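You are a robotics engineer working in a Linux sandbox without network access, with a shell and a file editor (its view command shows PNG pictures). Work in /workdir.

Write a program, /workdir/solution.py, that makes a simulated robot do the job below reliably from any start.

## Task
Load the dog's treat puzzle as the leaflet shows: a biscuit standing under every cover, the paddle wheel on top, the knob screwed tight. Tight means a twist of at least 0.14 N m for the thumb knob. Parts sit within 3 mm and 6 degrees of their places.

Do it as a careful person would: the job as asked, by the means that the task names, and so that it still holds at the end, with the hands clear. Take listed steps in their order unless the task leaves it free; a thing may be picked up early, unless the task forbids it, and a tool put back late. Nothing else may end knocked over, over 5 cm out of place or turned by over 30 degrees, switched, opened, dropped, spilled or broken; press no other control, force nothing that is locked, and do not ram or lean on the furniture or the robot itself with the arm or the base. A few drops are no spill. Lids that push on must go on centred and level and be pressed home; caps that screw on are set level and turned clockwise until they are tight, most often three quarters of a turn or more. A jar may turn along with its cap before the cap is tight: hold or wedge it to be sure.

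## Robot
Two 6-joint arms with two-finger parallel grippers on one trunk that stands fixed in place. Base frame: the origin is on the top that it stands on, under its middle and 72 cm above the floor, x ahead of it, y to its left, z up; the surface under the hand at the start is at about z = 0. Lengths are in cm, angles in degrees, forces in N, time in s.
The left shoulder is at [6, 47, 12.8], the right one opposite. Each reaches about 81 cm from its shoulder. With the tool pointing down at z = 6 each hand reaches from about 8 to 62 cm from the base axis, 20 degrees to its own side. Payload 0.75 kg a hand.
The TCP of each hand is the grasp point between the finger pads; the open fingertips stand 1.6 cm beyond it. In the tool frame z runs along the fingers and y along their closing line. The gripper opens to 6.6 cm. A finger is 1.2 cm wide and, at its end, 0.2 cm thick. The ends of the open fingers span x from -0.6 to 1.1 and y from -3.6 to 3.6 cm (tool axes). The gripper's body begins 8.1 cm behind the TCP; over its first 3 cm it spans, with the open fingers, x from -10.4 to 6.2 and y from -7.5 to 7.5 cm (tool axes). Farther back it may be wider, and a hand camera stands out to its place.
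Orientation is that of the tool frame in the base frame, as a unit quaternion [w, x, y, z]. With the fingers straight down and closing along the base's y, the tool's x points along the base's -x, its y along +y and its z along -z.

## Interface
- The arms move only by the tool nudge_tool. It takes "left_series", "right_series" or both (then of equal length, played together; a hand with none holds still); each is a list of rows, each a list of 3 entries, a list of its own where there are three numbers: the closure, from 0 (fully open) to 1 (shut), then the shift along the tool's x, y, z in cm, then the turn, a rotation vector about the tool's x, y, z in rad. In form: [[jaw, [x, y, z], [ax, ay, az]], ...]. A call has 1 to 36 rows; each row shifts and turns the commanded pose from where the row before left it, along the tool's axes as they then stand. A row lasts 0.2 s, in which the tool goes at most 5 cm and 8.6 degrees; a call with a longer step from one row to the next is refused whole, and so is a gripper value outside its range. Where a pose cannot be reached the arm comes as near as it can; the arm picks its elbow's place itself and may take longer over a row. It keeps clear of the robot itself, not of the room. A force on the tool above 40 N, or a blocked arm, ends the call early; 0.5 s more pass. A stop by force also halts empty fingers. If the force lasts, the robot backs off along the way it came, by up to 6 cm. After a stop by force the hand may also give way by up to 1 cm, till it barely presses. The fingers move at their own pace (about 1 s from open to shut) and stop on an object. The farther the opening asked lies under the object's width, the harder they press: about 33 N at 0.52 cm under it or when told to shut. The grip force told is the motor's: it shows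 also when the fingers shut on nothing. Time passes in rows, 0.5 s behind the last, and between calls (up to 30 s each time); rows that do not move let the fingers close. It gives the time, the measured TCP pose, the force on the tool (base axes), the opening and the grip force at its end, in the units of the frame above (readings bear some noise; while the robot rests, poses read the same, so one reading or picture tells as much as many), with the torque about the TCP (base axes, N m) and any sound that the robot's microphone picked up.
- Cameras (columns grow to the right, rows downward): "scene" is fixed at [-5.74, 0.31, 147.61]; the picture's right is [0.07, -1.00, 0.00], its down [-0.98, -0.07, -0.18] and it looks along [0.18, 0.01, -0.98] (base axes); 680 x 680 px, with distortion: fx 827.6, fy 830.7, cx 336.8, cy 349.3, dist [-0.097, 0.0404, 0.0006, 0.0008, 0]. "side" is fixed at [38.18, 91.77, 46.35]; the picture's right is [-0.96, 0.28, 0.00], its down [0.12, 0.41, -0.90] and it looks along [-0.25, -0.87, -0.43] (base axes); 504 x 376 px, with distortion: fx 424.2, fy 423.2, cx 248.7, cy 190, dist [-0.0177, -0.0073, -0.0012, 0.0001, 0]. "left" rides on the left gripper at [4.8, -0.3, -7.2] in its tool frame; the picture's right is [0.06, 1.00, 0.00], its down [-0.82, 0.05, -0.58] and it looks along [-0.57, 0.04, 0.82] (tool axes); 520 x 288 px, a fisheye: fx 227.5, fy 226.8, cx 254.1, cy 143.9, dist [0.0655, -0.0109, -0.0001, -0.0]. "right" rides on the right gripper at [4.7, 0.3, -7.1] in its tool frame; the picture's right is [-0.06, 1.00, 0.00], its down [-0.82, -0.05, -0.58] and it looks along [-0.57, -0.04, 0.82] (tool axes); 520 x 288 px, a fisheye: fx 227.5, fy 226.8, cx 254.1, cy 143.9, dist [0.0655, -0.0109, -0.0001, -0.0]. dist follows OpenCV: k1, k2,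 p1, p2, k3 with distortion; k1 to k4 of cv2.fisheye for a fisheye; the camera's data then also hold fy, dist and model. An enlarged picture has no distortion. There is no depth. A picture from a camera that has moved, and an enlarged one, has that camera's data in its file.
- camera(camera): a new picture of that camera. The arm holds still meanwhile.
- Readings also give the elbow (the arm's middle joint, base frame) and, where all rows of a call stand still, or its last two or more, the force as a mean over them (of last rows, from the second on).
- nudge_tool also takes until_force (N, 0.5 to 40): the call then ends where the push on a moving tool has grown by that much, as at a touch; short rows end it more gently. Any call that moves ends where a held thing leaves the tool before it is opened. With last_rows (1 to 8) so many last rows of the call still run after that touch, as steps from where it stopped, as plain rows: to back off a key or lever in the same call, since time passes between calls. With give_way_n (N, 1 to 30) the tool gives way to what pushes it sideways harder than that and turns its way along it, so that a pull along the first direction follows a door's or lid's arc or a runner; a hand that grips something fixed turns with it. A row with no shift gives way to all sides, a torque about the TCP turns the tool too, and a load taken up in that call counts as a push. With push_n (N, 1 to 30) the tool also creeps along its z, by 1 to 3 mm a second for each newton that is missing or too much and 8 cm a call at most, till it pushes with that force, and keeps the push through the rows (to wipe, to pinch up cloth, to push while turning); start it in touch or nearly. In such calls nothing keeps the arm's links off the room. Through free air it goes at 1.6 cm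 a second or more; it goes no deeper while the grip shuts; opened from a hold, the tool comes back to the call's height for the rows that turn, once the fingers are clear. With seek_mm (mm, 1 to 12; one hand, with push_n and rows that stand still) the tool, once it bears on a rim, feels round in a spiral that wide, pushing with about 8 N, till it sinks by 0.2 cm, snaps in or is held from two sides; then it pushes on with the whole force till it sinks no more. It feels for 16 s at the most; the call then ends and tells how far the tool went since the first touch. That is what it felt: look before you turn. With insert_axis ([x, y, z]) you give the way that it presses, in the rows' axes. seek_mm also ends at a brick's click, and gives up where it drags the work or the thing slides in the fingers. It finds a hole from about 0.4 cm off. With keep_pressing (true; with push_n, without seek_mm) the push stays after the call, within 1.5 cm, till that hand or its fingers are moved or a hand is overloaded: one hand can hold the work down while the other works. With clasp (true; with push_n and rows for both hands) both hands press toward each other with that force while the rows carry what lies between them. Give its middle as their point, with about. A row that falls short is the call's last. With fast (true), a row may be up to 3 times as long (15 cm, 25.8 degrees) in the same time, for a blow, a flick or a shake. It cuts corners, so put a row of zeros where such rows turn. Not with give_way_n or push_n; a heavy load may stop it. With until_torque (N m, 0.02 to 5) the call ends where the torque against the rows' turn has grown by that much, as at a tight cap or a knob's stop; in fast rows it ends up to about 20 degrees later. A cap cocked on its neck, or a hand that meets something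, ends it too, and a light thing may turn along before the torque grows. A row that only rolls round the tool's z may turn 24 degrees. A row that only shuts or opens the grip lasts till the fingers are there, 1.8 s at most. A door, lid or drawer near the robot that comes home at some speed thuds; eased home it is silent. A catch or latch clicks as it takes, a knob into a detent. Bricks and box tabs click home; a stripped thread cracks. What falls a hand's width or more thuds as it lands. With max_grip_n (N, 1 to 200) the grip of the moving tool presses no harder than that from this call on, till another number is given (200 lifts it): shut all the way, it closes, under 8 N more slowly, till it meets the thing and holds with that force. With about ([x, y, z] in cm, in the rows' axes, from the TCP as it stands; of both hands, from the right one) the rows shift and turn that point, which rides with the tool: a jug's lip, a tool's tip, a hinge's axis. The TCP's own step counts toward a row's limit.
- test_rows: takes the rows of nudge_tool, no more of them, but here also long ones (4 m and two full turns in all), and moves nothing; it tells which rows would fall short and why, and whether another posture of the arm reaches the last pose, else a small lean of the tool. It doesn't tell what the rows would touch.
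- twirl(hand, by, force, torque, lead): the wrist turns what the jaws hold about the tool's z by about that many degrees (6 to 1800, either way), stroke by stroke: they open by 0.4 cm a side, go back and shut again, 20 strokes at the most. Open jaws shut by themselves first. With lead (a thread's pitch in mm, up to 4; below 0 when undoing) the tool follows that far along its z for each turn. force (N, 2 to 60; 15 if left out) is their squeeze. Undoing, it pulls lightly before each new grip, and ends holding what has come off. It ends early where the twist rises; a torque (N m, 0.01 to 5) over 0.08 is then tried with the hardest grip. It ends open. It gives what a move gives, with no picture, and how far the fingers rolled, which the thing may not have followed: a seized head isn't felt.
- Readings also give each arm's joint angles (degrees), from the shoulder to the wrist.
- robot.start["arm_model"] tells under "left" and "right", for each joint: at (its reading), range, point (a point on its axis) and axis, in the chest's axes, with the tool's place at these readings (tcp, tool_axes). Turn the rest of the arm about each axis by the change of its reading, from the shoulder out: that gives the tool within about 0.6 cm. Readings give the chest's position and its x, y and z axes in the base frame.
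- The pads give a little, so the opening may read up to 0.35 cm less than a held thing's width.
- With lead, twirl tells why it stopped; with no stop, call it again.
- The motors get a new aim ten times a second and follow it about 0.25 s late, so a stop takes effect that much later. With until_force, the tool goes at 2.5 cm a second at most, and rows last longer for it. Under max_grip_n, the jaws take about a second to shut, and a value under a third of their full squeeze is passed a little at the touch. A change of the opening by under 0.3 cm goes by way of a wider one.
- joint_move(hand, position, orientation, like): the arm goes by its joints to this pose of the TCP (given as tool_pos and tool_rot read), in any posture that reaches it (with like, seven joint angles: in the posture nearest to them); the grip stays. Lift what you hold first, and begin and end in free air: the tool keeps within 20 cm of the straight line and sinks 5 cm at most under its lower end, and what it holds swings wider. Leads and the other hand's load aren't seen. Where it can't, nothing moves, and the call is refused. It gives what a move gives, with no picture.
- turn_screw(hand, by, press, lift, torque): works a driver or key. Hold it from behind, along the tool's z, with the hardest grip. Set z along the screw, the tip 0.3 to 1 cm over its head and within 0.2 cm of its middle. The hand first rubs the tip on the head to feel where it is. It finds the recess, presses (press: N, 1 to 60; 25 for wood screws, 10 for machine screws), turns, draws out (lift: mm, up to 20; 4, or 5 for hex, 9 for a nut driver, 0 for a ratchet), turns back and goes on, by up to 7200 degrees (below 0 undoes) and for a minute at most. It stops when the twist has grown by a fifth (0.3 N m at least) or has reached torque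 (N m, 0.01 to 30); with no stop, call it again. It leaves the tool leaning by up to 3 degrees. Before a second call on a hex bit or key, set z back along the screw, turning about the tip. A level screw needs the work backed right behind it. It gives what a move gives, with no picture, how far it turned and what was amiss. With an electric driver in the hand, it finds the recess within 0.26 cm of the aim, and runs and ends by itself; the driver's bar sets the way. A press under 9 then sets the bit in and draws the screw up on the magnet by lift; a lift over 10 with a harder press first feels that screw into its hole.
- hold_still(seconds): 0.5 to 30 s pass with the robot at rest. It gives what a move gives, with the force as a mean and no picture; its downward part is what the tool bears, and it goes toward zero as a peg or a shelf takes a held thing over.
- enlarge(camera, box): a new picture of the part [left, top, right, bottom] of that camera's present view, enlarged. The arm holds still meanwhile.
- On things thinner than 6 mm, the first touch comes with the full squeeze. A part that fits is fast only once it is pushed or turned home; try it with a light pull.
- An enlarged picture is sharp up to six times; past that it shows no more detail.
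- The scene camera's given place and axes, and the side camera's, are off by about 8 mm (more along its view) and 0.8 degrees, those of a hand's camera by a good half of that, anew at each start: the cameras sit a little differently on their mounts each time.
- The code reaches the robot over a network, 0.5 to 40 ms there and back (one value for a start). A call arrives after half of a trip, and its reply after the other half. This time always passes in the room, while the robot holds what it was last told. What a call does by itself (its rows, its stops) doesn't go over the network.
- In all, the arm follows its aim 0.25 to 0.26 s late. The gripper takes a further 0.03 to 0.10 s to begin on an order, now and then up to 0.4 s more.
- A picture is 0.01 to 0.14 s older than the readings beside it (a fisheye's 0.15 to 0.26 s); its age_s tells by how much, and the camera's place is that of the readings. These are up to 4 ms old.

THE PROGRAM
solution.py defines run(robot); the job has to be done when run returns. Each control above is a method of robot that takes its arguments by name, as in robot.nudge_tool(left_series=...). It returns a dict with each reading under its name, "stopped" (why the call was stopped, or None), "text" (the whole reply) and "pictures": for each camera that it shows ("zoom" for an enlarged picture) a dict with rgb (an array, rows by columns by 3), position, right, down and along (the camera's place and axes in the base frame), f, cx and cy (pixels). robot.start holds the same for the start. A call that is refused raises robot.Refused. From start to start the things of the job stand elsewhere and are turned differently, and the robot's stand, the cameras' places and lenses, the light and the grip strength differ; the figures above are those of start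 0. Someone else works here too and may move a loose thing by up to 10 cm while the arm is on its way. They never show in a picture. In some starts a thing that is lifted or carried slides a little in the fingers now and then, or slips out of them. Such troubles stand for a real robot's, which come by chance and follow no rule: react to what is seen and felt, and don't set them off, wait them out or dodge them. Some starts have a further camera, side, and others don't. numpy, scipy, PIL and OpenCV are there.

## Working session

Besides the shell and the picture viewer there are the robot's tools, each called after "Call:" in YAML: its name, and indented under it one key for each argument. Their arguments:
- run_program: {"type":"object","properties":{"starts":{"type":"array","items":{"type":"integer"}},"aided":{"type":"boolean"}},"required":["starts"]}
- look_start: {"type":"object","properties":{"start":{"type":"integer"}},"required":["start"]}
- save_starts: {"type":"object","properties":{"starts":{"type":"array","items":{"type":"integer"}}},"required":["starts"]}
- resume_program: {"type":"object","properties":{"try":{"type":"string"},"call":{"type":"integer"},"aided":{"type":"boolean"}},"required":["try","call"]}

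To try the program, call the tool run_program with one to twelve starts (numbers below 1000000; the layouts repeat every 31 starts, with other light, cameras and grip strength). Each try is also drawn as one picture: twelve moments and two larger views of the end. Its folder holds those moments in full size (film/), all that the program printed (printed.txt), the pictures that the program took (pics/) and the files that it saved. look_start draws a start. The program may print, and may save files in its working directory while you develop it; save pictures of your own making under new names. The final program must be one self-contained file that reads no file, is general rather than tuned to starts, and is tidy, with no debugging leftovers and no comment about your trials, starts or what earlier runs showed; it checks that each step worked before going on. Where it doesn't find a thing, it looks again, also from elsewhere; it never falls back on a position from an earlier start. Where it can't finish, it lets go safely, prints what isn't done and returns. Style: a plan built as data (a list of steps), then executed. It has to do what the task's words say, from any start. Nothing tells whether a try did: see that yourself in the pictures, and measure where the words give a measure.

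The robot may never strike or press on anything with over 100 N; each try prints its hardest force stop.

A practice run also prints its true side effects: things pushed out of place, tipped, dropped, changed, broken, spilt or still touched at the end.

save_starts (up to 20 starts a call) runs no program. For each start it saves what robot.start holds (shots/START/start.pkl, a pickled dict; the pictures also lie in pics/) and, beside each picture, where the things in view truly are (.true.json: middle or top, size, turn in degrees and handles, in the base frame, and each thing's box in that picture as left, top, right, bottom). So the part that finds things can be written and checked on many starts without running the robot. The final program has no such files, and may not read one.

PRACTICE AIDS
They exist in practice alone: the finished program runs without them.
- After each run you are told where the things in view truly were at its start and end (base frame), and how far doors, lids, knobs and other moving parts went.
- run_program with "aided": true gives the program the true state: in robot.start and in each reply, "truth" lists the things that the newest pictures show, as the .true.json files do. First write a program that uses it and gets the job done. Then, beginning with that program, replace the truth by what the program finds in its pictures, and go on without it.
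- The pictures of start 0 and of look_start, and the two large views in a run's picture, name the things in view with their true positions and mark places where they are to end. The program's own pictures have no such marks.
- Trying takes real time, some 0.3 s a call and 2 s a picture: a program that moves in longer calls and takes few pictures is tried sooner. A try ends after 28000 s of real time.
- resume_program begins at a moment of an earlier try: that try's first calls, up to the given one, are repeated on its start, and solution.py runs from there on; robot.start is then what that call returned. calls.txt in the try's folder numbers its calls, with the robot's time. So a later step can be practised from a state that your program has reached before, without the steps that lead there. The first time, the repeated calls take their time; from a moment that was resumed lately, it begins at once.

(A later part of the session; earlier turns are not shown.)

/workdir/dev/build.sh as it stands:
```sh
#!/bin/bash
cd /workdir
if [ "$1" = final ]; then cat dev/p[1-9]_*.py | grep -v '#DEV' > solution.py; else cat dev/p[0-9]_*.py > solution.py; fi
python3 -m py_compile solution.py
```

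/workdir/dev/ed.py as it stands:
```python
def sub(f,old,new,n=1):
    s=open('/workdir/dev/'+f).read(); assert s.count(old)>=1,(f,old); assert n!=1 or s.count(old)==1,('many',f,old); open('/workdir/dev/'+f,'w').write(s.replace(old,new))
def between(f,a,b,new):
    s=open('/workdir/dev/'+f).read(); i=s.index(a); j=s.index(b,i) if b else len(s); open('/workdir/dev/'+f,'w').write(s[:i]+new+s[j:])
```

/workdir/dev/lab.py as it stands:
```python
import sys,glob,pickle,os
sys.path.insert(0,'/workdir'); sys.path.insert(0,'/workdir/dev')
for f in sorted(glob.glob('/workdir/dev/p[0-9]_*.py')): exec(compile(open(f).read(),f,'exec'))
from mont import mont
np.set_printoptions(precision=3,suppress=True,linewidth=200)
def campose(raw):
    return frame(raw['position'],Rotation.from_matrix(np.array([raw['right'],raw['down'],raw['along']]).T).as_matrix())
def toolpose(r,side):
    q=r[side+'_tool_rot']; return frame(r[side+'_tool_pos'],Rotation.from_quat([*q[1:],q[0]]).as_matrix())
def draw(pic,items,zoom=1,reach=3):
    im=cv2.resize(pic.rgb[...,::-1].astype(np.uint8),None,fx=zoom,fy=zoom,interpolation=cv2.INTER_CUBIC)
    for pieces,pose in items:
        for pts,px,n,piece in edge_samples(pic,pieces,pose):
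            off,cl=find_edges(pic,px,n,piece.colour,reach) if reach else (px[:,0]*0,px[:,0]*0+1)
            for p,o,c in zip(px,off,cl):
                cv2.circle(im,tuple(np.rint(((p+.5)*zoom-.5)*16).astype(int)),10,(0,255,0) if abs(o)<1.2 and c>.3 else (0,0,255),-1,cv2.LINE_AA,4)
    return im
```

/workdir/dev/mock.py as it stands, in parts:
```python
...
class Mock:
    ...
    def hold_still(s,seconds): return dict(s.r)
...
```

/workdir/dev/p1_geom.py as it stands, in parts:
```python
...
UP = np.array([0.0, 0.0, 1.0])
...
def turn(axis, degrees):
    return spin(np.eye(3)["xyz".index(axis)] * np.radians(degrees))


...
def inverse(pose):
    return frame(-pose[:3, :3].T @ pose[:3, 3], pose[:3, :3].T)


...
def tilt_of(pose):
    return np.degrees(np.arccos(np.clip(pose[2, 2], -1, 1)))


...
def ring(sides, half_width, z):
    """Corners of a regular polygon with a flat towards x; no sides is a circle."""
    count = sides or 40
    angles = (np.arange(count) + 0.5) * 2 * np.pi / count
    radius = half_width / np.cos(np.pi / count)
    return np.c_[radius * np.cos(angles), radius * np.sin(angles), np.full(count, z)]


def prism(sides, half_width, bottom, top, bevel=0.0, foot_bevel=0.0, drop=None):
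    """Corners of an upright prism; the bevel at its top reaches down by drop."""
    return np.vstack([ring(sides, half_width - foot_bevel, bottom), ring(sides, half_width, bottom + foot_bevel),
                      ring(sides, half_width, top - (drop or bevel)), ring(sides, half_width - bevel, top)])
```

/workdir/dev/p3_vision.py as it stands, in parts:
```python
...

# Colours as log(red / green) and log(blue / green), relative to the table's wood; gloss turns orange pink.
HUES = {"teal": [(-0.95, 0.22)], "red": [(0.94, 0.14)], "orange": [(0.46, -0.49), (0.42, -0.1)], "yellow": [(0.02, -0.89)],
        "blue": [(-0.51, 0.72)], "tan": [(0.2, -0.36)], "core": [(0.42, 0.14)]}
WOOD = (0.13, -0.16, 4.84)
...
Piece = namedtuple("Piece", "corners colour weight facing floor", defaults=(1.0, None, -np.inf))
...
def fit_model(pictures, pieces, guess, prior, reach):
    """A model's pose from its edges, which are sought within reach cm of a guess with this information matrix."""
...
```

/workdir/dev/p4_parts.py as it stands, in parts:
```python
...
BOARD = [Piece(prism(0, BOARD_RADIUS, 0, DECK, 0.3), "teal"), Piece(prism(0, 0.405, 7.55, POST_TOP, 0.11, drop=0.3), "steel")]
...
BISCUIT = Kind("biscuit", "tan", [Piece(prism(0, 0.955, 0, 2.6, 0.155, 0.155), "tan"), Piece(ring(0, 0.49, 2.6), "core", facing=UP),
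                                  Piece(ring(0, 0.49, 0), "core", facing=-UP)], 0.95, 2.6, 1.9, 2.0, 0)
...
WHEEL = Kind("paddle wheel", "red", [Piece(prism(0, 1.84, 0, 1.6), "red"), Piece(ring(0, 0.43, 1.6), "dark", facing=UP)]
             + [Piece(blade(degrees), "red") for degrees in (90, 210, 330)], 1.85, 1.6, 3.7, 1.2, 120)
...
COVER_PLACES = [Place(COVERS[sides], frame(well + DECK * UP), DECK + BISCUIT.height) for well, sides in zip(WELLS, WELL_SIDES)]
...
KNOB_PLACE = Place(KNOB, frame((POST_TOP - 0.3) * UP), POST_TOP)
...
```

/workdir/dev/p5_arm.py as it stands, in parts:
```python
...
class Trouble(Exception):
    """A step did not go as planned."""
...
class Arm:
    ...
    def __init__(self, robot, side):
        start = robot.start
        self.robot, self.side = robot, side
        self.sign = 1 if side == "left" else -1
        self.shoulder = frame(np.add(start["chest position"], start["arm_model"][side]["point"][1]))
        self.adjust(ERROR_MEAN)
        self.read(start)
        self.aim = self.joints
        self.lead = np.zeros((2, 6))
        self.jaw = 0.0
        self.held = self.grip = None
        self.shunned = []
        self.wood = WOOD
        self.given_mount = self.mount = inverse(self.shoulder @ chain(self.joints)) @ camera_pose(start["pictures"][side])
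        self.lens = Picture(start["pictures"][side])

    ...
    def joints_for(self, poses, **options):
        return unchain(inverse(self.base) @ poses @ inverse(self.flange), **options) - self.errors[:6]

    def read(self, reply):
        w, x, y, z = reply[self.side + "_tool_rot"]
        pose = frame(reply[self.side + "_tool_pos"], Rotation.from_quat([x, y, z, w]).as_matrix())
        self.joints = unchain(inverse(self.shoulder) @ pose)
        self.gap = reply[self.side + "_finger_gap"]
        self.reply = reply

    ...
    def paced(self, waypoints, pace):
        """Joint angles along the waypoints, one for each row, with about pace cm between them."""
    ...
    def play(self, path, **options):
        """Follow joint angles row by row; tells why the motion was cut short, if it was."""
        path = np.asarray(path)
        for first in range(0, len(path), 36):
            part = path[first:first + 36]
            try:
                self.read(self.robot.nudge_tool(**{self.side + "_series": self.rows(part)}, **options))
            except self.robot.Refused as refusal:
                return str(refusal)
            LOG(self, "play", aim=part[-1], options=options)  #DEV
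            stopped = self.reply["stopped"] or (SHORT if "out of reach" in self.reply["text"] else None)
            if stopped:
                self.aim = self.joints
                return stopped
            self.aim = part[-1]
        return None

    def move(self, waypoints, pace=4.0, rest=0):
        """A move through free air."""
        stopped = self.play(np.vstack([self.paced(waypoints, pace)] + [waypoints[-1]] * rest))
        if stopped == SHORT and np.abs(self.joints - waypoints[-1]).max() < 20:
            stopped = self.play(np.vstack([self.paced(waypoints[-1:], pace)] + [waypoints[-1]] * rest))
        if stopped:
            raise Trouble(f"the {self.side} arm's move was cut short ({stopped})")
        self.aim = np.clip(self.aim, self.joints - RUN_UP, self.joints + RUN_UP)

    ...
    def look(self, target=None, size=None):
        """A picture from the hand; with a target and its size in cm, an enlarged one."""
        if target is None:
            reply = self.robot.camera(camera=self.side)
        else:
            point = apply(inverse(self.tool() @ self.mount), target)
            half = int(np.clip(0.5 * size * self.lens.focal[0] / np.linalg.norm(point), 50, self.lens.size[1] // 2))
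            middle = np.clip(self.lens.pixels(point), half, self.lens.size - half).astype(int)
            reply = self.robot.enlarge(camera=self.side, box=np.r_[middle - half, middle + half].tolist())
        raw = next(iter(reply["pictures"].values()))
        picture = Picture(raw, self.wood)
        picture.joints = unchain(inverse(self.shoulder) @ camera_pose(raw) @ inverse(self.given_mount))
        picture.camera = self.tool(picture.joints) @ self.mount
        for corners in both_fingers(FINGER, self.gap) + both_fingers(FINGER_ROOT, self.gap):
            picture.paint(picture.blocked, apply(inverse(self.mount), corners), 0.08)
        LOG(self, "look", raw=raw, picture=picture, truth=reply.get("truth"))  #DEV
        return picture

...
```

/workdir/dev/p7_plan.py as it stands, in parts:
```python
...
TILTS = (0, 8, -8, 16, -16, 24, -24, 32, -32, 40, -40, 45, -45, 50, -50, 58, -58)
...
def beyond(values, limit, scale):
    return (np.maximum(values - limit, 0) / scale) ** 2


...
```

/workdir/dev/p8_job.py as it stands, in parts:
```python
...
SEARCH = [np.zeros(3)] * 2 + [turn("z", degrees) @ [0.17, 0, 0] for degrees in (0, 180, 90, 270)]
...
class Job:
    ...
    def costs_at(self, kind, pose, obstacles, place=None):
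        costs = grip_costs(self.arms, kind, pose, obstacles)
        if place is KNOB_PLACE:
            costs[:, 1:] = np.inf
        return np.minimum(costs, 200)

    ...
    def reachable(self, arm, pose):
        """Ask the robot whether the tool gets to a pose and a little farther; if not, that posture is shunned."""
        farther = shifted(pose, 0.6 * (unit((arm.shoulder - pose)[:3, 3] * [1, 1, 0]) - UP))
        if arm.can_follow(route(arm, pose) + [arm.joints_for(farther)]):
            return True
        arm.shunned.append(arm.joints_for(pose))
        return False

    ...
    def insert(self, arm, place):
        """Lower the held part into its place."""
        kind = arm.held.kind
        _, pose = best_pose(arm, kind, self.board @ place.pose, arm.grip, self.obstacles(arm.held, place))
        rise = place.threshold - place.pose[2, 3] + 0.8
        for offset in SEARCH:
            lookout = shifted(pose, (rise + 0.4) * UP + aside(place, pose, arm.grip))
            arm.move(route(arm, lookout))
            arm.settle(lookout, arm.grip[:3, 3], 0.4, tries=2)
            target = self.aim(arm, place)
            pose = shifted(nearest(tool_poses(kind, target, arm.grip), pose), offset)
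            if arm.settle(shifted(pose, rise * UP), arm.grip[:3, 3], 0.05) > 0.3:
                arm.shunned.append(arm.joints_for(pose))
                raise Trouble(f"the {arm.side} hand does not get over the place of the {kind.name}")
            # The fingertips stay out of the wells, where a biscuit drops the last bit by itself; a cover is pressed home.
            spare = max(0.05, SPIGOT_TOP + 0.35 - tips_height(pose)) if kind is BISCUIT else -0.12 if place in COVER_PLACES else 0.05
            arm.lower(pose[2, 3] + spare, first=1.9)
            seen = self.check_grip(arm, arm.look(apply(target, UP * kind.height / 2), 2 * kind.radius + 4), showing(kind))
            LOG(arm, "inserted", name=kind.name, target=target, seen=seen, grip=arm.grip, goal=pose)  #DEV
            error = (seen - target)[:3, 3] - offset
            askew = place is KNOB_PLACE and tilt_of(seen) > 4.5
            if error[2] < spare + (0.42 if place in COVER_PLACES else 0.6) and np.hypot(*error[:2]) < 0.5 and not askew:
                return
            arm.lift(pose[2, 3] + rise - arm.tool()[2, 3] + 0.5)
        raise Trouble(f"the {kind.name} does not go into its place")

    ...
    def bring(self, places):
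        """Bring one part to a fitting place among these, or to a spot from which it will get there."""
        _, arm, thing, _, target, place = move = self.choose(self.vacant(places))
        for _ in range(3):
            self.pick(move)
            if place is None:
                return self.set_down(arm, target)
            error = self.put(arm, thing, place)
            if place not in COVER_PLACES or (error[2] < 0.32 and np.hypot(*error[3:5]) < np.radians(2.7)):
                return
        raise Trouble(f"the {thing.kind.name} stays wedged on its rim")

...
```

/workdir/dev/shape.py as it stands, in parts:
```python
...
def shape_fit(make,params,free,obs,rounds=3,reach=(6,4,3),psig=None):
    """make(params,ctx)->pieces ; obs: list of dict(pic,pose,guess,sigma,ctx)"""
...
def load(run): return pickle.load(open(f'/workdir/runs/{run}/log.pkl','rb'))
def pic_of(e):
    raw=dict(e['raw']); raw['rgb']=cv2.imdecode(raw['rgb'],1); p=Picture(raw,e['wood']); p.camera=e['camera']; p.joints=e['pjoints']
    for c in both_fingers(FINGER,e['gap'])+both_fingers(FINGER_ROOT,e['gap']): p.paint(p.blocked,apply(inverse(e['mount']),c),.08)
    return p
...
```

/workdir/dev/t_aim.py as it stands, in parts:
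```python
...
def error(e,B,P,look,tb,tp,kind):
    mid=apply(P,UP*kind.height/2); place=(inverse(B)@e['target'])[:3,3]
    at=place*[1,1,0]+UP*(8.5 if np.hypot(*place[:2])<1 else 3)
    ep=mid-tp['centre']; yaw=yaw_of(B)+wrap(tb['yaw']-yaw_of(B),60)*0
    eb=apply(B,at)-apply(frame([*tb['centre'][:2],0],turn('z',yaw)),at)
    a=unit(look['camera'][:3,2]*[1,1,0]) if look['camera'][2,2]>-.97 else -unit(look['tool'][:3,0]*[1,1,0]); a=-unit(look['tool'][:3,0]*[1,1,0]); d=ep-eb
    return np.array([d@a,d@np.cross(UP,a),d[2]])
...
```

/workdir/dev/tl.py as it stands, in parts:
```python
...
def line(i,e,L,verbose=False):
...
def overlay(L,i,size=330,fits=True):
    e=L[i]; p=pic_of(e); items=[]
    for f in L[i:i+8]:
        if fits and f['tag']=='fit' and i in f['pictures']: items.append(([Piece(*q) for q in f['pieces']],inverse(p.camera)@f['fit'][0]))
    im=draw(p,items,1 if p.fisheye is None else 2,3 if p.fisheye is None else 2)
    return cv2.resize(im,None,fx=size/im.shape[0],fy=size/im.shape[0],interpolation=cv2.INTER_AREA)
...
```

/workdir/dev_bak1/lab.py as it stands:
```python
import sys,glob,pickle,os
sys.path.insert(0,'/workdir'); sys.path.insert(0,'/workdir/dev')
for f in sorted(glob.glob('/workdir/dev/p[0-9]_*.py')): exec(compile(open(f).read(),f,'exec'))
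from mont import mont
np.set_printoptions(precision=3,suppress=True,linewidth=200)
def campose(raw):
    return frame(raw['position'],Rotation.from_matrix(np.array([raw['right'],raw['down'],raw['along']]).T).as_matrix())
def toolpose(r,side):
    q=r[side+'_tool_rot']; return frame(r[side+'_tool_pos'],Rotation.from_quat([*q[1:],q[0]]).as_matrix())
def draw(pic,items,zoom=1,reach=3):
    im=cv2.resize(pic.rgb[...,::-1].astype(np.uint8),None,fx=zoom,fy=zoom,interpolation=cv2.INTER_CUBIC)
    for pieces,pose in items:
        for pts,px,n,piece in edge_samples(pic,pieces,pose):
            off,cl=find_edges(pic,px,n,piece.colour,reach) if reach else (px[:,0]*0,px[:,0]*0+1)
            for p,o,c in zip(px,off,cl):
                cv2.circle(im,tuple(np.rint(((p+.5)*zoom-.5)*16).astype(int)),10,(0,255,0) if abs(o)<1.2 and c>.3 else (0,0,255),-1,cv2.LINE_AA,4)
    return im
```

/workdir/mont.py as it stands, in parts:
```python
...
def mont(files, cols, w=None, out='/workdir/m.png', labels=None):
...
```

```bash
cd /workdir/dev; export OMP_NUM_THREADS=1 OPENBLAS_NUM_THREADS=1; python3 tl.py 020_start13 1284 1322 1 | grep -v settle | cut -c1-170; cat > v.py <<'E'
from shape import *
for run in ['020_start%d'%n for n in (12,13,14,15,17)]+['016_start%d'%n for n in (2,4,6,7,10)]:
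    L=load(run); out=[]; notes=[]
    for i,e in enumerate(L):
        if e['tag']=='inserted' and 'cover' in e['name']:
            nx=[f for f in L[i+1:i+9] if f['tag']=='note' and 'error' in f]
            if nx: out.append('%.2f|%.2f|%.2f'%(e['target'][2,3]-2,(e['seen']-e['target'])[2,3],nx[0]['error'][2]))
    print(run,*out)
E
python3 v.py
```

```text
1284 inserted round cover seen-target [0.15 0.05 0.4 ] tilt 0.5 tool-goal [ 0.1  -0.01  0.4 ] grip [ 0.31 -0.03  2.84] t 1064
1289   look right tool [35.19 -9.4   8.38] gap 3.89
1290   look right tool [35.19 -9.4   8.38] gap 3.89
1291   fit blue pics [1289] seen 173 share 0.98 pos [35.   -9.72  5.57] moved [-0.01 -0.01 -0.  ] dyaw 0.0 tilt 0.5
1292   fit teal pics [1289, 1290] seen 464 share 0.78 pos [35.28 -1.45 -0.1 ] moved [-0.02  0.01 -0.1 ] dyaw -0.4 tilt 0.3
1297   look right tool [35.1  -9.47  5.  ] gap 3.89
1298   fit blue pics [1297] seen 168 share 0.90 pos [34.94 -9.8   2.19] moved [0.02 0.01 0.  ] dyaw -0.0 tilt 0.8
1299 inserted round cover seen-target [0.21 0.04 0.33] tilt 0.8 tool-goal [-0.05  0.01  0.32] grip [ 0.31 -0.04  2.84] t 1075
1304   look right tool [35.14 -9.45  8.35] gap 3.89
1305   look right tool [35.14 -9.45  8.35] gap 3.89
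1306   fit blue pics [1304] seen 175 share 0.99 pos [34.94 -9.76  5.57] moved [-0.02 -0.01  0.  ] dyaw 0.0 tilt 0.4
1307   fit teal pics [1304, 1305] seen 462 share 0.79 pos [35.26 -1.43 -0.07] moved [-0.03  0.01 -0.07] dyaw 0.7 tilt 0.1
1312   look right tool [35.07 -9.46  4.98] gap 3.89
1313   fit blue pics [1312] seen 163 share 0.88 pos [34.86 -9.8   2.22] moved [0.02 0.01 0.02] dyaw -0.0 tilt 1.2
1314 inserted round cover seen-target [0.05 0.02 0.29] tilt 1.2 tool-goal [ 0.17 -0.02  0.23] grip [ 0.31 -0.04  2.81] t 1085
1317   look right tool [34.99 -9.39  7.52] gap 6.07
1318   look right tool [34.99 -9.39  7.52] gap 6.07
1319   fit teal pics [1317, 1318] seen 560 share 0.82 pos [35.35 -1.46  0.15] moved [ 0.09 -0.03  0.15] dyaw 0.1 tilt 0.3
1320   fit blue pics [1317, 1318] seen 298 share 0.76 pos [34.89 -9.8   2.18] moved [-0.02  0.05  0.18] dyaw 0.0 tilt 1.0
1321 note name=round cover share=0.76 seen=298 error=[ 0.02  0.05  0.18 -0.05 -0.99 -0.59]
020_start12 -0.02|0.13|0.03 -0.06|0.22|0.13 -0.26|0.26|-0.06 -0.16|0.22|0.10 -0.06|0.16|0.11 -0.06|0.20|0.09
020_start13 -0.07|0.29|0.18 -0.12|0.24|0.13 -0.25|0.24|0.10 -0.15|0.23|-0.03 -0.12|0.23|0.21 -0.13|0.28|0.15
020_start14 -0.17|0.23|0.08 -0.12|0.21|0.18 -0.07|0.09|-0.01 -0.15|0.12|0.04 -0.13|0.14|0.11 -0.14|0.20|0.11
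020_start15 -0.11|0.25|0.08 -0.20|0.16|0.01 -0.11|0.29|0.05 -0.22|0.29|0.11 -0.12|0.13|0.11 -0.09|0.24|0.14
020_start17 -0.10|0.28|0.08 -0.05|0.10|0.06 -0.04|0.27|0.21 -0.05|0.17|0.13 -0.09|0.17|0.10 -0.01|0.08|0.15
016_start2 0.06|0.14|0.12 0.01|0.17|0.10 -0.05|0.03|-0.02 0.07|0.09|0.00 0.02|0.16|0.10 0.09|0.13|0.17
016_start4 0.07|0.09|0.05 0.09|0.16|0.13 0.02|-0.06|0.04 0.02|0.15|0.13 -0.02|0.19|0.16 0.03|0.04|0.15
016_start6 0.00|0.23|0.09 0.00|0.38|0.46 0.00|0.04|0.02 -0.09|0.13|0.00 -0.05|0.20|0.19 -0.02|0.19|0.23
016_start7 0.02|0.13|0.15 -0.04|0.15|0.18 0.02|0.06|0.04 -0.08|0.43|0.60 -0.04|0.12|0.08 0.01|0.05|0.13
016_start10 0.00|0.13|0.24 0.02|0.11|-0.01 -0.09|0.07|0.11 -0.13|0.12|0.10 0.00|0.12|0.15 -0.06|0.10|0.18
```

```bash
cd /workdir/dev; export OMP_NUM_THREADS=1 OPENBLAS_NUM_THREADS=1; for n in 12 14 15 17; do echo == $n; python3 tl.py 020_start$n | grep -E "inserted|TROUBLE" | awk '/TROUBLE/ || !/biscuit|cover/ || $0 ~ / 1\.[0-9]+\] tilt/ || $0 ~ / 0\.[6-9][0-9]* *\] tilt/' | cut -c1-130 | sed 's/inserted //;s/seen-target//;s/tool-goal//'; done; python3 - <<'E'
from tl import *
L=load('020_start17'); k=[i for i,e in enumerate(L) if e['tag']=='trouble'][-1]
for i in range(k-8,k+1):
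    s=line(i,L[i],L,1)
    if s: print(s[:160])
idx=[i for i in range(k-8,k) if L[i]['tag']=='look']
mont([overlay(L,i,400) for i in idx],2,labels=idx)
E
```

```text
== 12
567 spinner hub  [ 0.05 -0.02  0.21] tilt 0.4  [0.07 0.08 0.22] grip [ 0.45 -0.    3.41] t 459
602 paddle wheel  [ 0.01 -0.21  0.47] tilt 1.2  [-0.04 -0.08  0.45] grip [-0.18 -0.    2.14] t 493
636 thumb knob  [ 0.14 -0.05  0.4 ] tilt 0.5  [0.13 0.02 0.38] grip [-0.04  0.02  2.11] t 523
== 14
238 TROUBLE the biscuit is no longer where it was
734 spinner hub  [ 0.07 -0.04  0.04] tilt 0.2  [-0.01 -0.1   0.09] grip [ 0.5  -0.01  3.23] t 625
784 paddle wheel  [-0.06 -0.1   2.66] tilt 2.2  [-0.04 -0.17  2.72] grip [1.15 0.   1.77] t 671
810 paddle wheel  [-0.01 -0.1   2.75] tilt 0.4  [-0.03 -0.12  2.79] grip [1.16 0.   1.76] t 691
836 paddle wheel  [ 0.48 -0.35  2.77] tilt 1.9  [ 0.25 -0.37  2.81] grip [1.17 0.   1.75] t 712
853 paddle wheel  [-0.1   0.05  0.28] tilt 0.5  [0.08 0.01 0.31] grip [1.17 0.   1.76] t 725
912 thumb knob  [ 0.02 -0.03  0.47] tilt 1.1  [-0.01  0.05  0.5 ] grip [-0.08 -0.02  2.  ] t 782
== 15
524 hexagonal cover  [0.04 0.26 1.32] tilt 3.8  [-0.06  0.38  1.32] grip [-0.33 -0.01  2.78] t 424
660 spinner hub  [-0.02  0.03  0.11] tilt 0.2  [ 0.02 -0.03  0.1 ] grip [-0.05 -0.01  3.01] t 547
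702 paddle wheel  [ 0.03 -0.15  0.37] tilt 0.9  [-0.   -0.16  0.35] grip [-0.03 -0.    2.  ] t 592
766 thumb knob  [-0.1   0.04  0.51] tilt 0.3  [-0.07 -0.01  0.46] grip [-0.08 -0.    2.29] t 653
== 17
245 TROUBLE the biscuit is no longer where it was
720 spinner hub  [ 0.08 -0.01  0.29] tilt 0.4  [0.06 0.04 0.31] grip [-0.24  0.03  3.08] t 583
759 paddle wheel  [ 0.11 -0.16  2.92] tilt 9.1  [ 0.21 -0.35  2.74] grip [0.93 0.02 1.92] t 617
773 paddle wheel  [ 0.22 -0.31  2.87] tilt 2.7  [ 0.18 -0.34  2.85] grip [1.04 0.   1.87] t 626
782 TROUBLE the board is no longer where it was
882 paddle wheel  [-0.01  0.06  0.23] tilt 2.0  [-0.05  0.    0.22] grip [0.76 0.02 2.21] t 734
924 thumb knob  [0.16 0.03 0.43] tilt 0.0  [ 0.06 -0.04  0.42] grip [-0.2   0.    2.06] t 771
777   settle [ 0.01 -0.03  0.11]
778   look left tool [28.9  -6.21 11.82] gap 3.72
779   look left tool [28.9  -6.21 11.82] gap 3.72
780   fit red pics [778] seen 271 share 0.60 pos [28.84 -5.96  9.65] moved [ 0.02 -0.02 -0.04] dyaw -0.0 tilt 4.3
781   fit teal pics [778, 779] seen 100 share 0.32 pos [27.28 -3.56 -0.05] moved [-0.1   0.28 -0.05] dyaw -0.3 tilt 0.0
782 TROUBLE the board is no longer where it was
```

View /workdir/m.png

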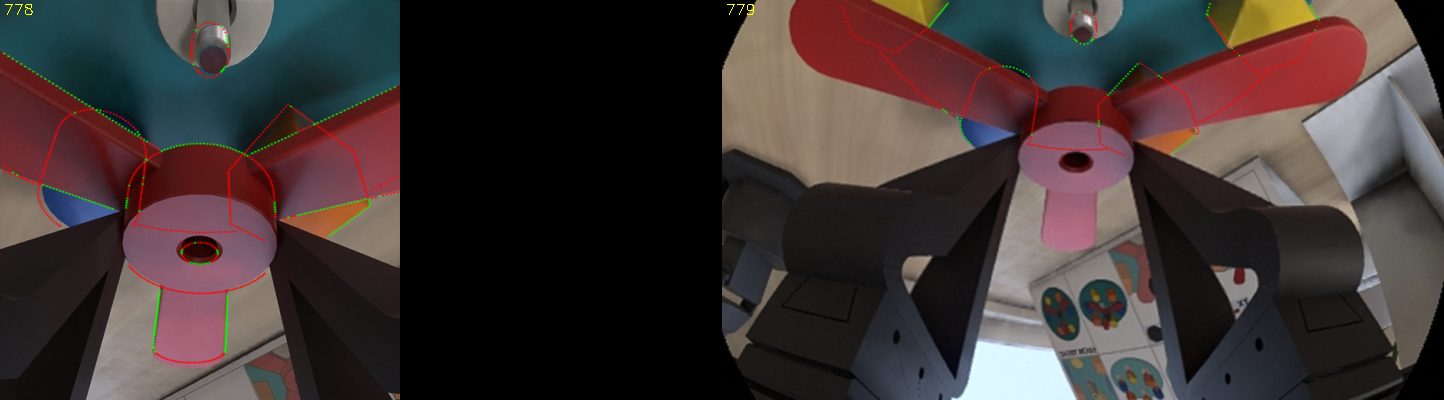

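```bash
cd /workdir/dev; export OMP_NUM_THREADS=1 OPENBLAS_NUM_THREADS=1; cat > /tmp/e6.py <<'E'
import sys,re; sys.path.insert(0,'/workdir/dev')
from ed import *
sub('p3_vision.py','gloss turns orange pink.','gloss turns red and orange pink.')
sub('p3_vision.py','''"red": [(0.94, 0.14)], "orange": [(0.46, -0.49), (0.42, -0.1)], "yellow": [(0.02, -0.89)],
        "blue"''','''"red": [(0.94, 0.14), (0.42, 0.3)], "orange": [(0.46, -0.49), (0.42, -0.1)],
        "yellow": [(0.02, -0.89)], "blue"''')
sub('p5_arm.py','''    def move(self, waypoints, pace=4.0, rest=0):
        """A move through free air."""
        stopped = self.play(np.vstack([self.paced(waypoints, pace)] + [waypoints[-1]] * rest))
''','''    def move(self, waypoints, pace=4.0):
        """A move through free air."""
        stopped = self.play(self.paced(waypoints, pace))
''')
sub('p5_arm.py','''self.play(np.vstack([self.paced(waypoints[-1:], pace)] + [waypoints[-1]] * rest))''','''self.play(self.paced(waypoints[-1:], pace))''')
sub('p5_arm.py','''        path = np.asarray(path)
''','''        path, self.still = np.asarray(path), False
''')
sub('p5_arm.py','''        self.jaw = 0.0
''','''        self.jaw = 0.0
        self.still = True
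''')
sub('p5_arm.py','''        """A picture from the hand; with a target and its size in cm, an enlarged one."""
''','''        """A picture from the hand; with a target and its size in cm, an enlarged one.

        Pictures are older than the readings beside them, so the arm first comes to rest."""
        if not self.still:
            self.read(self.robot.hold_still(seconds=0.5))
            self.still = True
''')
s=open('/workdir/dev/p8_job.py').read(); s=re.sub(r', rest=\d','',s); open('/workdir/dev/p8_job.py','w').write(s)
sub('p8_job.py','''        if place is KNOB_PLACE:
            costs[:, 1:] = np.inf
''','''        if place and kind is not BISCUIT:
            # A hand that leans back shows its camera too little of the board for a close fit.
            costs += beyond(-np.array(TILTS), 0, 9 if kind is WHEEL else 16)
        if place is KNOB_PLACE:
            costs[:, 1:] = np.inf
''')
sub('p8_job.py','for offset in SEARCH:','for attempt, offset in enumerate(SEARCH):')
sub('p8_job.py','''            if error[2] < spare + (0.42 if place in COVER_PLACES else 0.6) and np.hypot(*error[:2]) < 0.5 and not askew:''',
'''            limit = 0.36 + 0.08 * attempt if place in COVER_PLACES else spare + 0.6
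            if error[2] < limit and np.hypot(*error[:2]) < 0.5 and not askew:''')
sub('p8_job.py','''        raise Trouble(f"the {kind.name} does not go into its place")''','''        arm.shunned.append(arm.joints_for(pose))
        raise Trouble(f"the {kind.name} does not go into its place")''')
sub('p8_job.py','error[2] < 0.32 and','error[2] < 0.35 and')
E
python3 /tmp/e6.py; bash build.sh; cat > t_refit.py <<'E'
"""t_refit.py colour run...: redo logged fits of a colour"""
from shape import *
col=sys.argv[1]
for d in sorted(sum((glob.glob(f'/workdir/runs/{a}*') for a in sys.argv[2:]),[])):
    run=os.path.basename(d); L=load(run); out=[]
    for i,e in enumerate(L):
        if e['tag']=='fit' and e['pieces'][0][1]==col and len(e['pictures'])==1 and e['pictures'][0] is not None:
            p=pic_of(L[e['pictures'][0]]); f=fit_model([p],[Piece(*q) for q in e['pieces']],e['guess'],e['prior'],e['reach'])
            out.append('%.2f>%.2f(%.2f,%.0f)'%(e['fit'][2],f.share,np.linalg.norm((f.pose-e['fit'][0])[:2,3]),tilt_of(f.pose)))
    print(run,*out)
E
python3 t_refit.py red 016 020
```

```text
016_start10 0.94>0.94(0.00,0) 0.86>0.87(0.00,1) 0.81>0.80(0.00,1)
016_start2 0.95>0.95(0.00,0) 0.83>0.83(0.00,1) 0.70>0.69(0.00,0)
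016_start4 0.70>0.70(0.01,0) 0.73>0.73(0.00,1) 0.68>0.66(0.01,3) 0.73>0.75(0.00,4) 0.68>0.70(0.00,1) 0.72>0.72(0.00,1) 0.64>0.65(0.00,1) 0.72>0.72(0.00,1) 0.65>0.60(0.02,1)
016_start6 0.98>0.98(0.00,0) 0.92>0.93(0.00,0) 0.77>0.77(0.00,0)
016_start7
016_start8 0.99>0.99(0.00,0) 0.80>0.78(0.00,2) 0.74>0.69(0.01,1)
020_start11
020_start12 0.94>0.94(0.00,0) 0.82>0.80(0.00,1) 0.72>0.71(0.00,1)
020_start13 0.87>0.88(0.00,0) 0.70>0.75(0.01,2) 0.51>0.60(0.06,4) 0.64>0.67(0.05,3) 0.58>0.59(0.04,2) 0.63>0.65(0.06,1) 0.56>0.62(0.04,1) 0.62>0.67(0.06,2) 0.66>0.71(0.02,0)
020_start14 0.81>0.79(0.00,0) 0.67>0.68(0.00,1) 0.63>0.64(0.00,2) 0.70>0.70(0.00,3) 0.61>0.63(0.00,0) 0.69>0.69(0.00,1) 0.61>0.61(0.00,2) 0.68>0.69(0.00,0) 0.66>0.66(0.00,0)
020_start15 0.96>0.96(0.00,0) 0.84>0.83(0.00,1) 0.74>0.73(0.00,1)
020_start17 0.89>0.88(0.00,0) 0.75>0.76(0.00,3) 0.61>0.52(0.16,8) 0.71>0.68(0.02,11) 0.51>0.49(0.02,4) 0.60>0.66(0.06,3) 0.64>0.67(0.01,2) 0.84>0.84(0.00,0) 0.75>0.73(0.00,1) 0.71>0.72(0.00,2)
```

```bash
cd /workdir/dev; export OMP_NUM_THREADS=1 OPENBLAS_NUM_THREADS=1; cat > v.py <<'E'
from tl import *
ims=[];lab=[]
for run,ks in(('020_start13',(1,)),('020_start14',(1,)),('016_start4',(1,)),('020_start15',(1,)),('016_start6',(1,)),('020_start17',(1,))):
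    L=load(run); F=[(i,e) for i,e in enumerate(L) if e['tag']=='fit' and e['pieces'][0][1]=='red' and len(e['pictures'])==1 and e['pictures'][0] is not None]
    for k in ks:
        i,e=F[k]; p=pic_of(L[e['pictures'][0]]); b=L[i+1]
        im=draw(p,[(WHEEL.pieces,inverse(p.camera)@e['fit'][0]),(BOARD[1:2],inverse(p.camera)@b['fit'][0])],1,3)
        ims.append(cv2.resize(im,(480,480),interpolation=cv2.INTER_AREA)); lab.append(run[4:]); print(run,e['fit'][1:3],b['fit'][1:3],im.shape)
mont(ims,3,labels=lab)
E
python3 v.py
```

```text
020_start13 (305, 0.6979405034324943) (144, 0.5784061696658099) (520, 520, 3)
020_start14 (253, 0.6728723404255319) (384, 0.6882686849574268) (520, 520, 3)
016_start4 (211, 0.7301038062283737) (435, 0.9541778975741239) (520, 520, 3)
020_start15 (303, 0.8370165745856354) (340, 0.7766019988242212) (520, 520, 3)
016_start6 (393, 0.9247058823529412) (323, 0.88257993384785) (520, 520, 3)
020_start17 (320, 0.7529411764705882) (180, 0.6325193567599763) (520, 520, 3)
```

View /workdir/m.png

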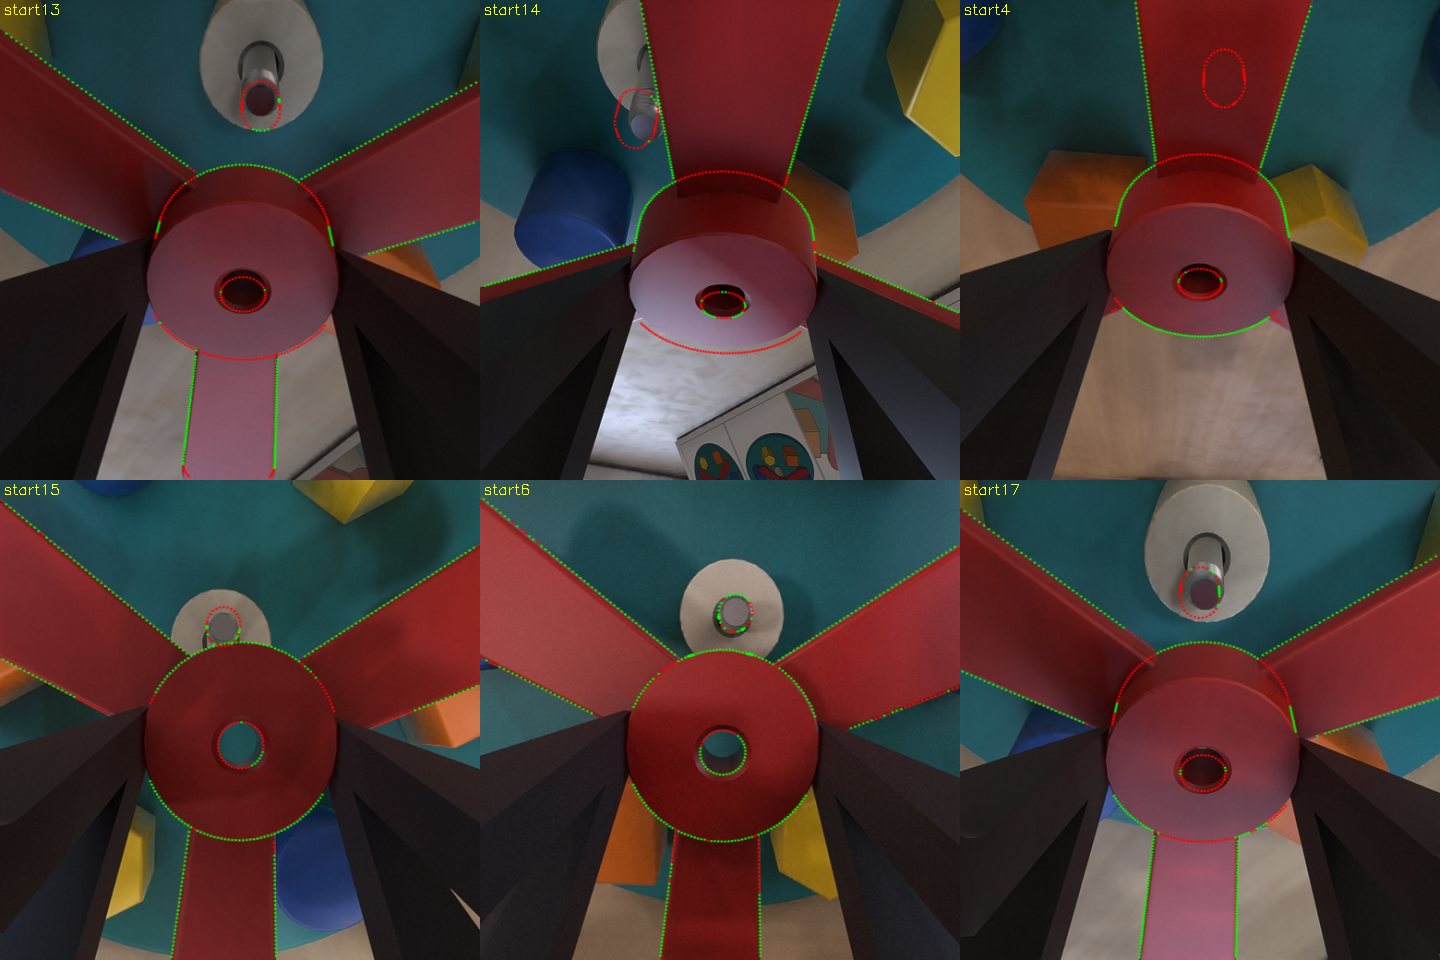

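```bash
cd /workdir/dev; export OMP_NUM_THREADS=1 OPENBLAS_NUM_THREADS=1; cat > v.py <<'E'
from tl import *
obs=[]
for run in ('020_start13','020_start12','016_start4','020_start15','016_start6','020_start17','016_start2','016_start10'):
    L=load(run); F=[(i,e) for i,e in enumerate(L) if e['tag']=='fit' and e['pieces'][0][1]=='red' and len(e['pictures'])==1 and e['pictures'][0] is not None]
    i,e=F[1]; p=pic_of(L[e['pictures'][0]]); P=inverse(p.camera)@e['fit'][0]
    obs.append(dict(pic=p,pose=P,guess=P,sigma=np.array([.15,.15,.15,.03,.03,.05])))
def bl(q,d):
    flat=np.vstack([ring(24,1.52,0)+[8.42,0,0],[[1.3,q['w'],0],[1.3,-q['w'],0]]]); return np.vstack([flat+q['b0']*UP,flat+q['b1']*UP])@turn('z',d).T
def make(q,ctx): return [Piece(prism(0,q['R'],0,q['H']),'red'),Piece(ring(0,q['r'],q['H']),'any',facing=UP),Piece(ring(0,q['R2'],q['H']),'any',facing=UP)]+[Piece(bl(q,d),'red') for d in(90,210,330)]
q=shape_fit(make,dict(R=1.84,R2=1.82,H=1.6,r=.53,w=.87,b0=0,b1=.5),['R2','H','r','w','b0','b1'],obs,rounds=4,reach=(6,4,3,3))
mont([cv2.resize(draw(o['pic'],[(make(q,None),o['pose'])],1,3),(400,400),interpolation=cv2.INTER_AREA) for o in obs[:6]],3)
E
python3 v.py
```

```text
round 0 n 3568 mad 0.27 R2=1.839(0.001) H=1.569(0.007) r=0.547(0.001) w=0.884(0.001) b0=0.088(0.006) b1=0.514(0.007)
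round 1 n 3601 mad 0.23 R2=1.839(0.001) H=1.570(0.008) r=0.553(0.001) w=0.885(0.001) b0=0.091(0.007) b1=0.517(0.008)
round 2 n 3594 mad 0.22 R2=1.839(0.001) H=1.558(0.008) r=0.553(0.001) w=0.885(0.001) b0=0.084(0.007) b1=0.506(0.007)
round 3 n 3587 mad 0.21 R2=1.839(0.001) H=1.549(0.008) r=0.553(0.001) w=0.885(0.001) b0=0.078(0.007) b1=0.499(0.007)
```

View /workdir/m.png

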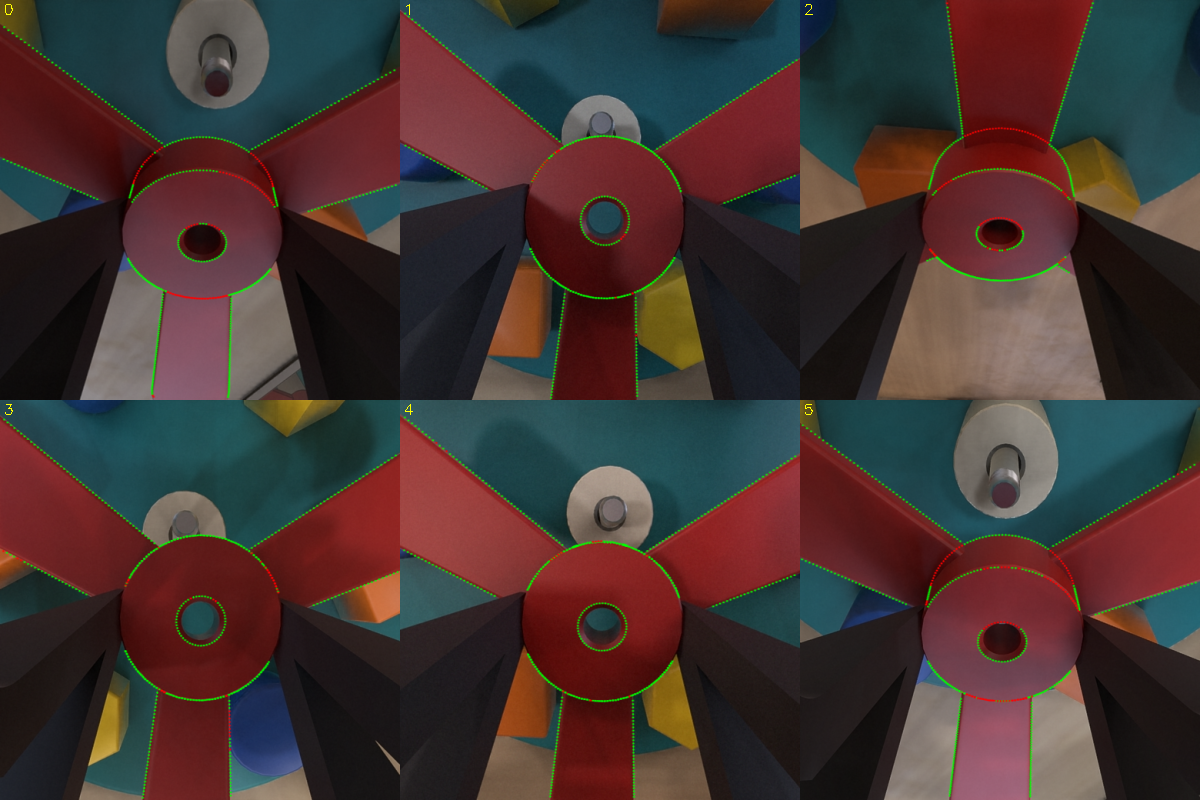

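```bash
cd /workdir; ls; wc -l dev/p*.py solution.py; cat dev/p4_parts.py
```

```text
__pycache__
dev
dev_bak1
m.png
m0.png
m1.png
mont.py
pics
runs
shots
solution.py
start0
    15 dev/p0_dev.py
    95 dev/p1_geom.py
    49 dev/p2_kin.py
   226 dev/p3_vision.py
    73 dev/p4_parts.py
   203 dev/p5_arm.py
   199 dev/p6_find.py
   127 dev/p7_plan.py
   535 dev/p8_job.py
  1522 solution.py
  3044 total

# ---------------------------------------------------------------- the puzzle's parts

# Every part has its origin in the middle of its foot and its axis along z; lengths are in cm.
DECK, SPIGOT_TOP, POST_TOP = 2.0, 3.135, 8.5
BOARD_RADIUS, WELL_CIRCLE = 12.435, 8.4
WELL_SIDES = (0, 4, 6, 0, 4, 6)
WELLS = [turn("z", 60 * k) @ [WELL_CIRCLE, 0, 0] for k in range(6)]
BOARD = [Piece(prism(0, BOARD_RADIUS, 0, DECK, 0.3), "teal"), Piece(prism(0, 0.405, 7.55, POST_TOP, 0.11, drop=0.3), "steel")]
for well, sides in zip(WELLS, WELL_SIDES):
    BOARD += [Piece(prism(sides, 1.6, DECK, SPIGOT_TOP, 0.07) + well, "cream"),
              Piece(ring(0, 1.127, SPIGOT_TOP) + well, "dark", facing=UP)]


@dataclass(eq=False)
class Kind:
    name: str
    colour: str
    pieces: list
    radius: float  # of the circle round its body
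    height: float
    width: float  # between the fingers
    pinch: float  # the height at which the fingers take it
    period: int  # it looks the same after this turn; 0 for any turn


def cover(name, colour, sides, radius):
    return Kind(name, colour, [Piece(prism(sides, 1.96, 0, 3.45, 0.1), colour)], radius, 3.5, 4.0, 1.85, sides and 360 // sides)


def blade(degrees):
    flat = np.vstack([ring(24, 1.52, 0) + [8.42, 0, 0], [[1.3, 0.87, 0], [1.3, -0.87, 0]]])
    return np.vstack([flat, flat + 0.5 * UP]) @ turn("z", degrees).T


BISCUIT = Kind("biscuit", "tan", [Piece(prism(0, 0.955, 0, 2.6, 0.155, 0.155), "tan"), Piece(ring(0, 0.49, 2.6), "core", facing=UP),
                                  Piece(ring(0, 0.49, 0), "core", facing=-UP)], 0.95, 2.6, 1.9, 2.0, 0)
COVERS = {0: cover("round cover", "blue", 0, 2.0), 4: cover("square cover", "orange", 4, 2.8),
          6: cover("hexagonal cover", "yellow", 6, 2.3)}
HUB = Kind("spinner hub", "ivory", [Piece(prism(0, 1.497, 0, 3.9, 0.05, 0.07), "any"), Piece(ring(0, 1.496, 3.86), "any", facing=UP),
                                    Piece(ring(0, 0.442, 3.79), "dark", facing=UP)], 1.5, 3.9, 3.0, 2.2, 0)
WHEEL = Kind("paddle wheel", "red", [Piece(prism(0, 1.84, 0, 1.6), "red"), Piece(ring(0, 0.43, 1.6), "dark", facing=UP)]
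             + [Piece(blade(degrees), "red") for degrees in (90, 210, 330)], 1.85, 1.6, 3.7, 1.2, 120)
LOBES = np.vstack([prism(12, 0.58, 0.3, 1.9, 0.3) + turn("z", 30 + 60 * k) @ [1.29, 0, 0] for k in range(6)])
KNOB = Kind("thumb knob", "black", [Piece(LOBES, "black")], 1.87, 1.9, 3.65, 1.1, 60)
KIT = [BISCUIT] * 6 + list(COVERS.values()) * 2 + [HUB, WHEEL, KNOB]


@dataclass(eq=False)
class Place:
    """A part's pose on the board, and the height of what it has to pass on its way down."""
    kind: Kind
    pose: np.ndarray
    threshold: float


WELL_PLACES = [Place(BISCUIT, frame(well + DECK * UP), SPIGOT_TOP) for well in WELLS]
COVER_PLACES = [Place(COVERS[sides], frame(well + DECK * UP), DECK + BISCUIT.height) for well, sides in zip(WELLS, WELL_SIDES)]
HUB_PLACE = Place(HUB, frame(DECK * UP), POST_TOP)
WHEEL_PLACE = Place(WHEEL, frame((DECK + HUB.height) * UP), POST_TOP)
# The knob is set on the tip of the post; screwed tight, it lies on the wheel.
KNOB_PLACE = Place(KNOB, frame((POST_TOP - 0.3) * UP), POST_TOP)
KNOB_HOME = DECK + HUB.height + WHEEL.height

FINGER_TIP = [(x, y, 1.41) for x in (-0.08, 0.896) for y in (-0.07, 0.083)]
FINGER_END = FINGER_TIP + [(x, y, -2.0) for x in (-1.173, 1.55) for y in (0.195, 1.647)]
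FINGER = FINGER_TIP + [(x, y, -3.6) for x in (-1.7, 1.86) for y in (0.3, 2.4)]
FINGER_ROOT = [(x, y, z) for x in (-2.0, 2.1) for y in (0.3, 3.6) for z in (-3.7, -6.9)]


def both_fingers(corners, gap):
    """A finger's corners on either side, in the tool's axes."""
    return [(np.array(corners) + [0, gap / 2, 0]) * [1, side, 1] for side in (1, -1)]
```

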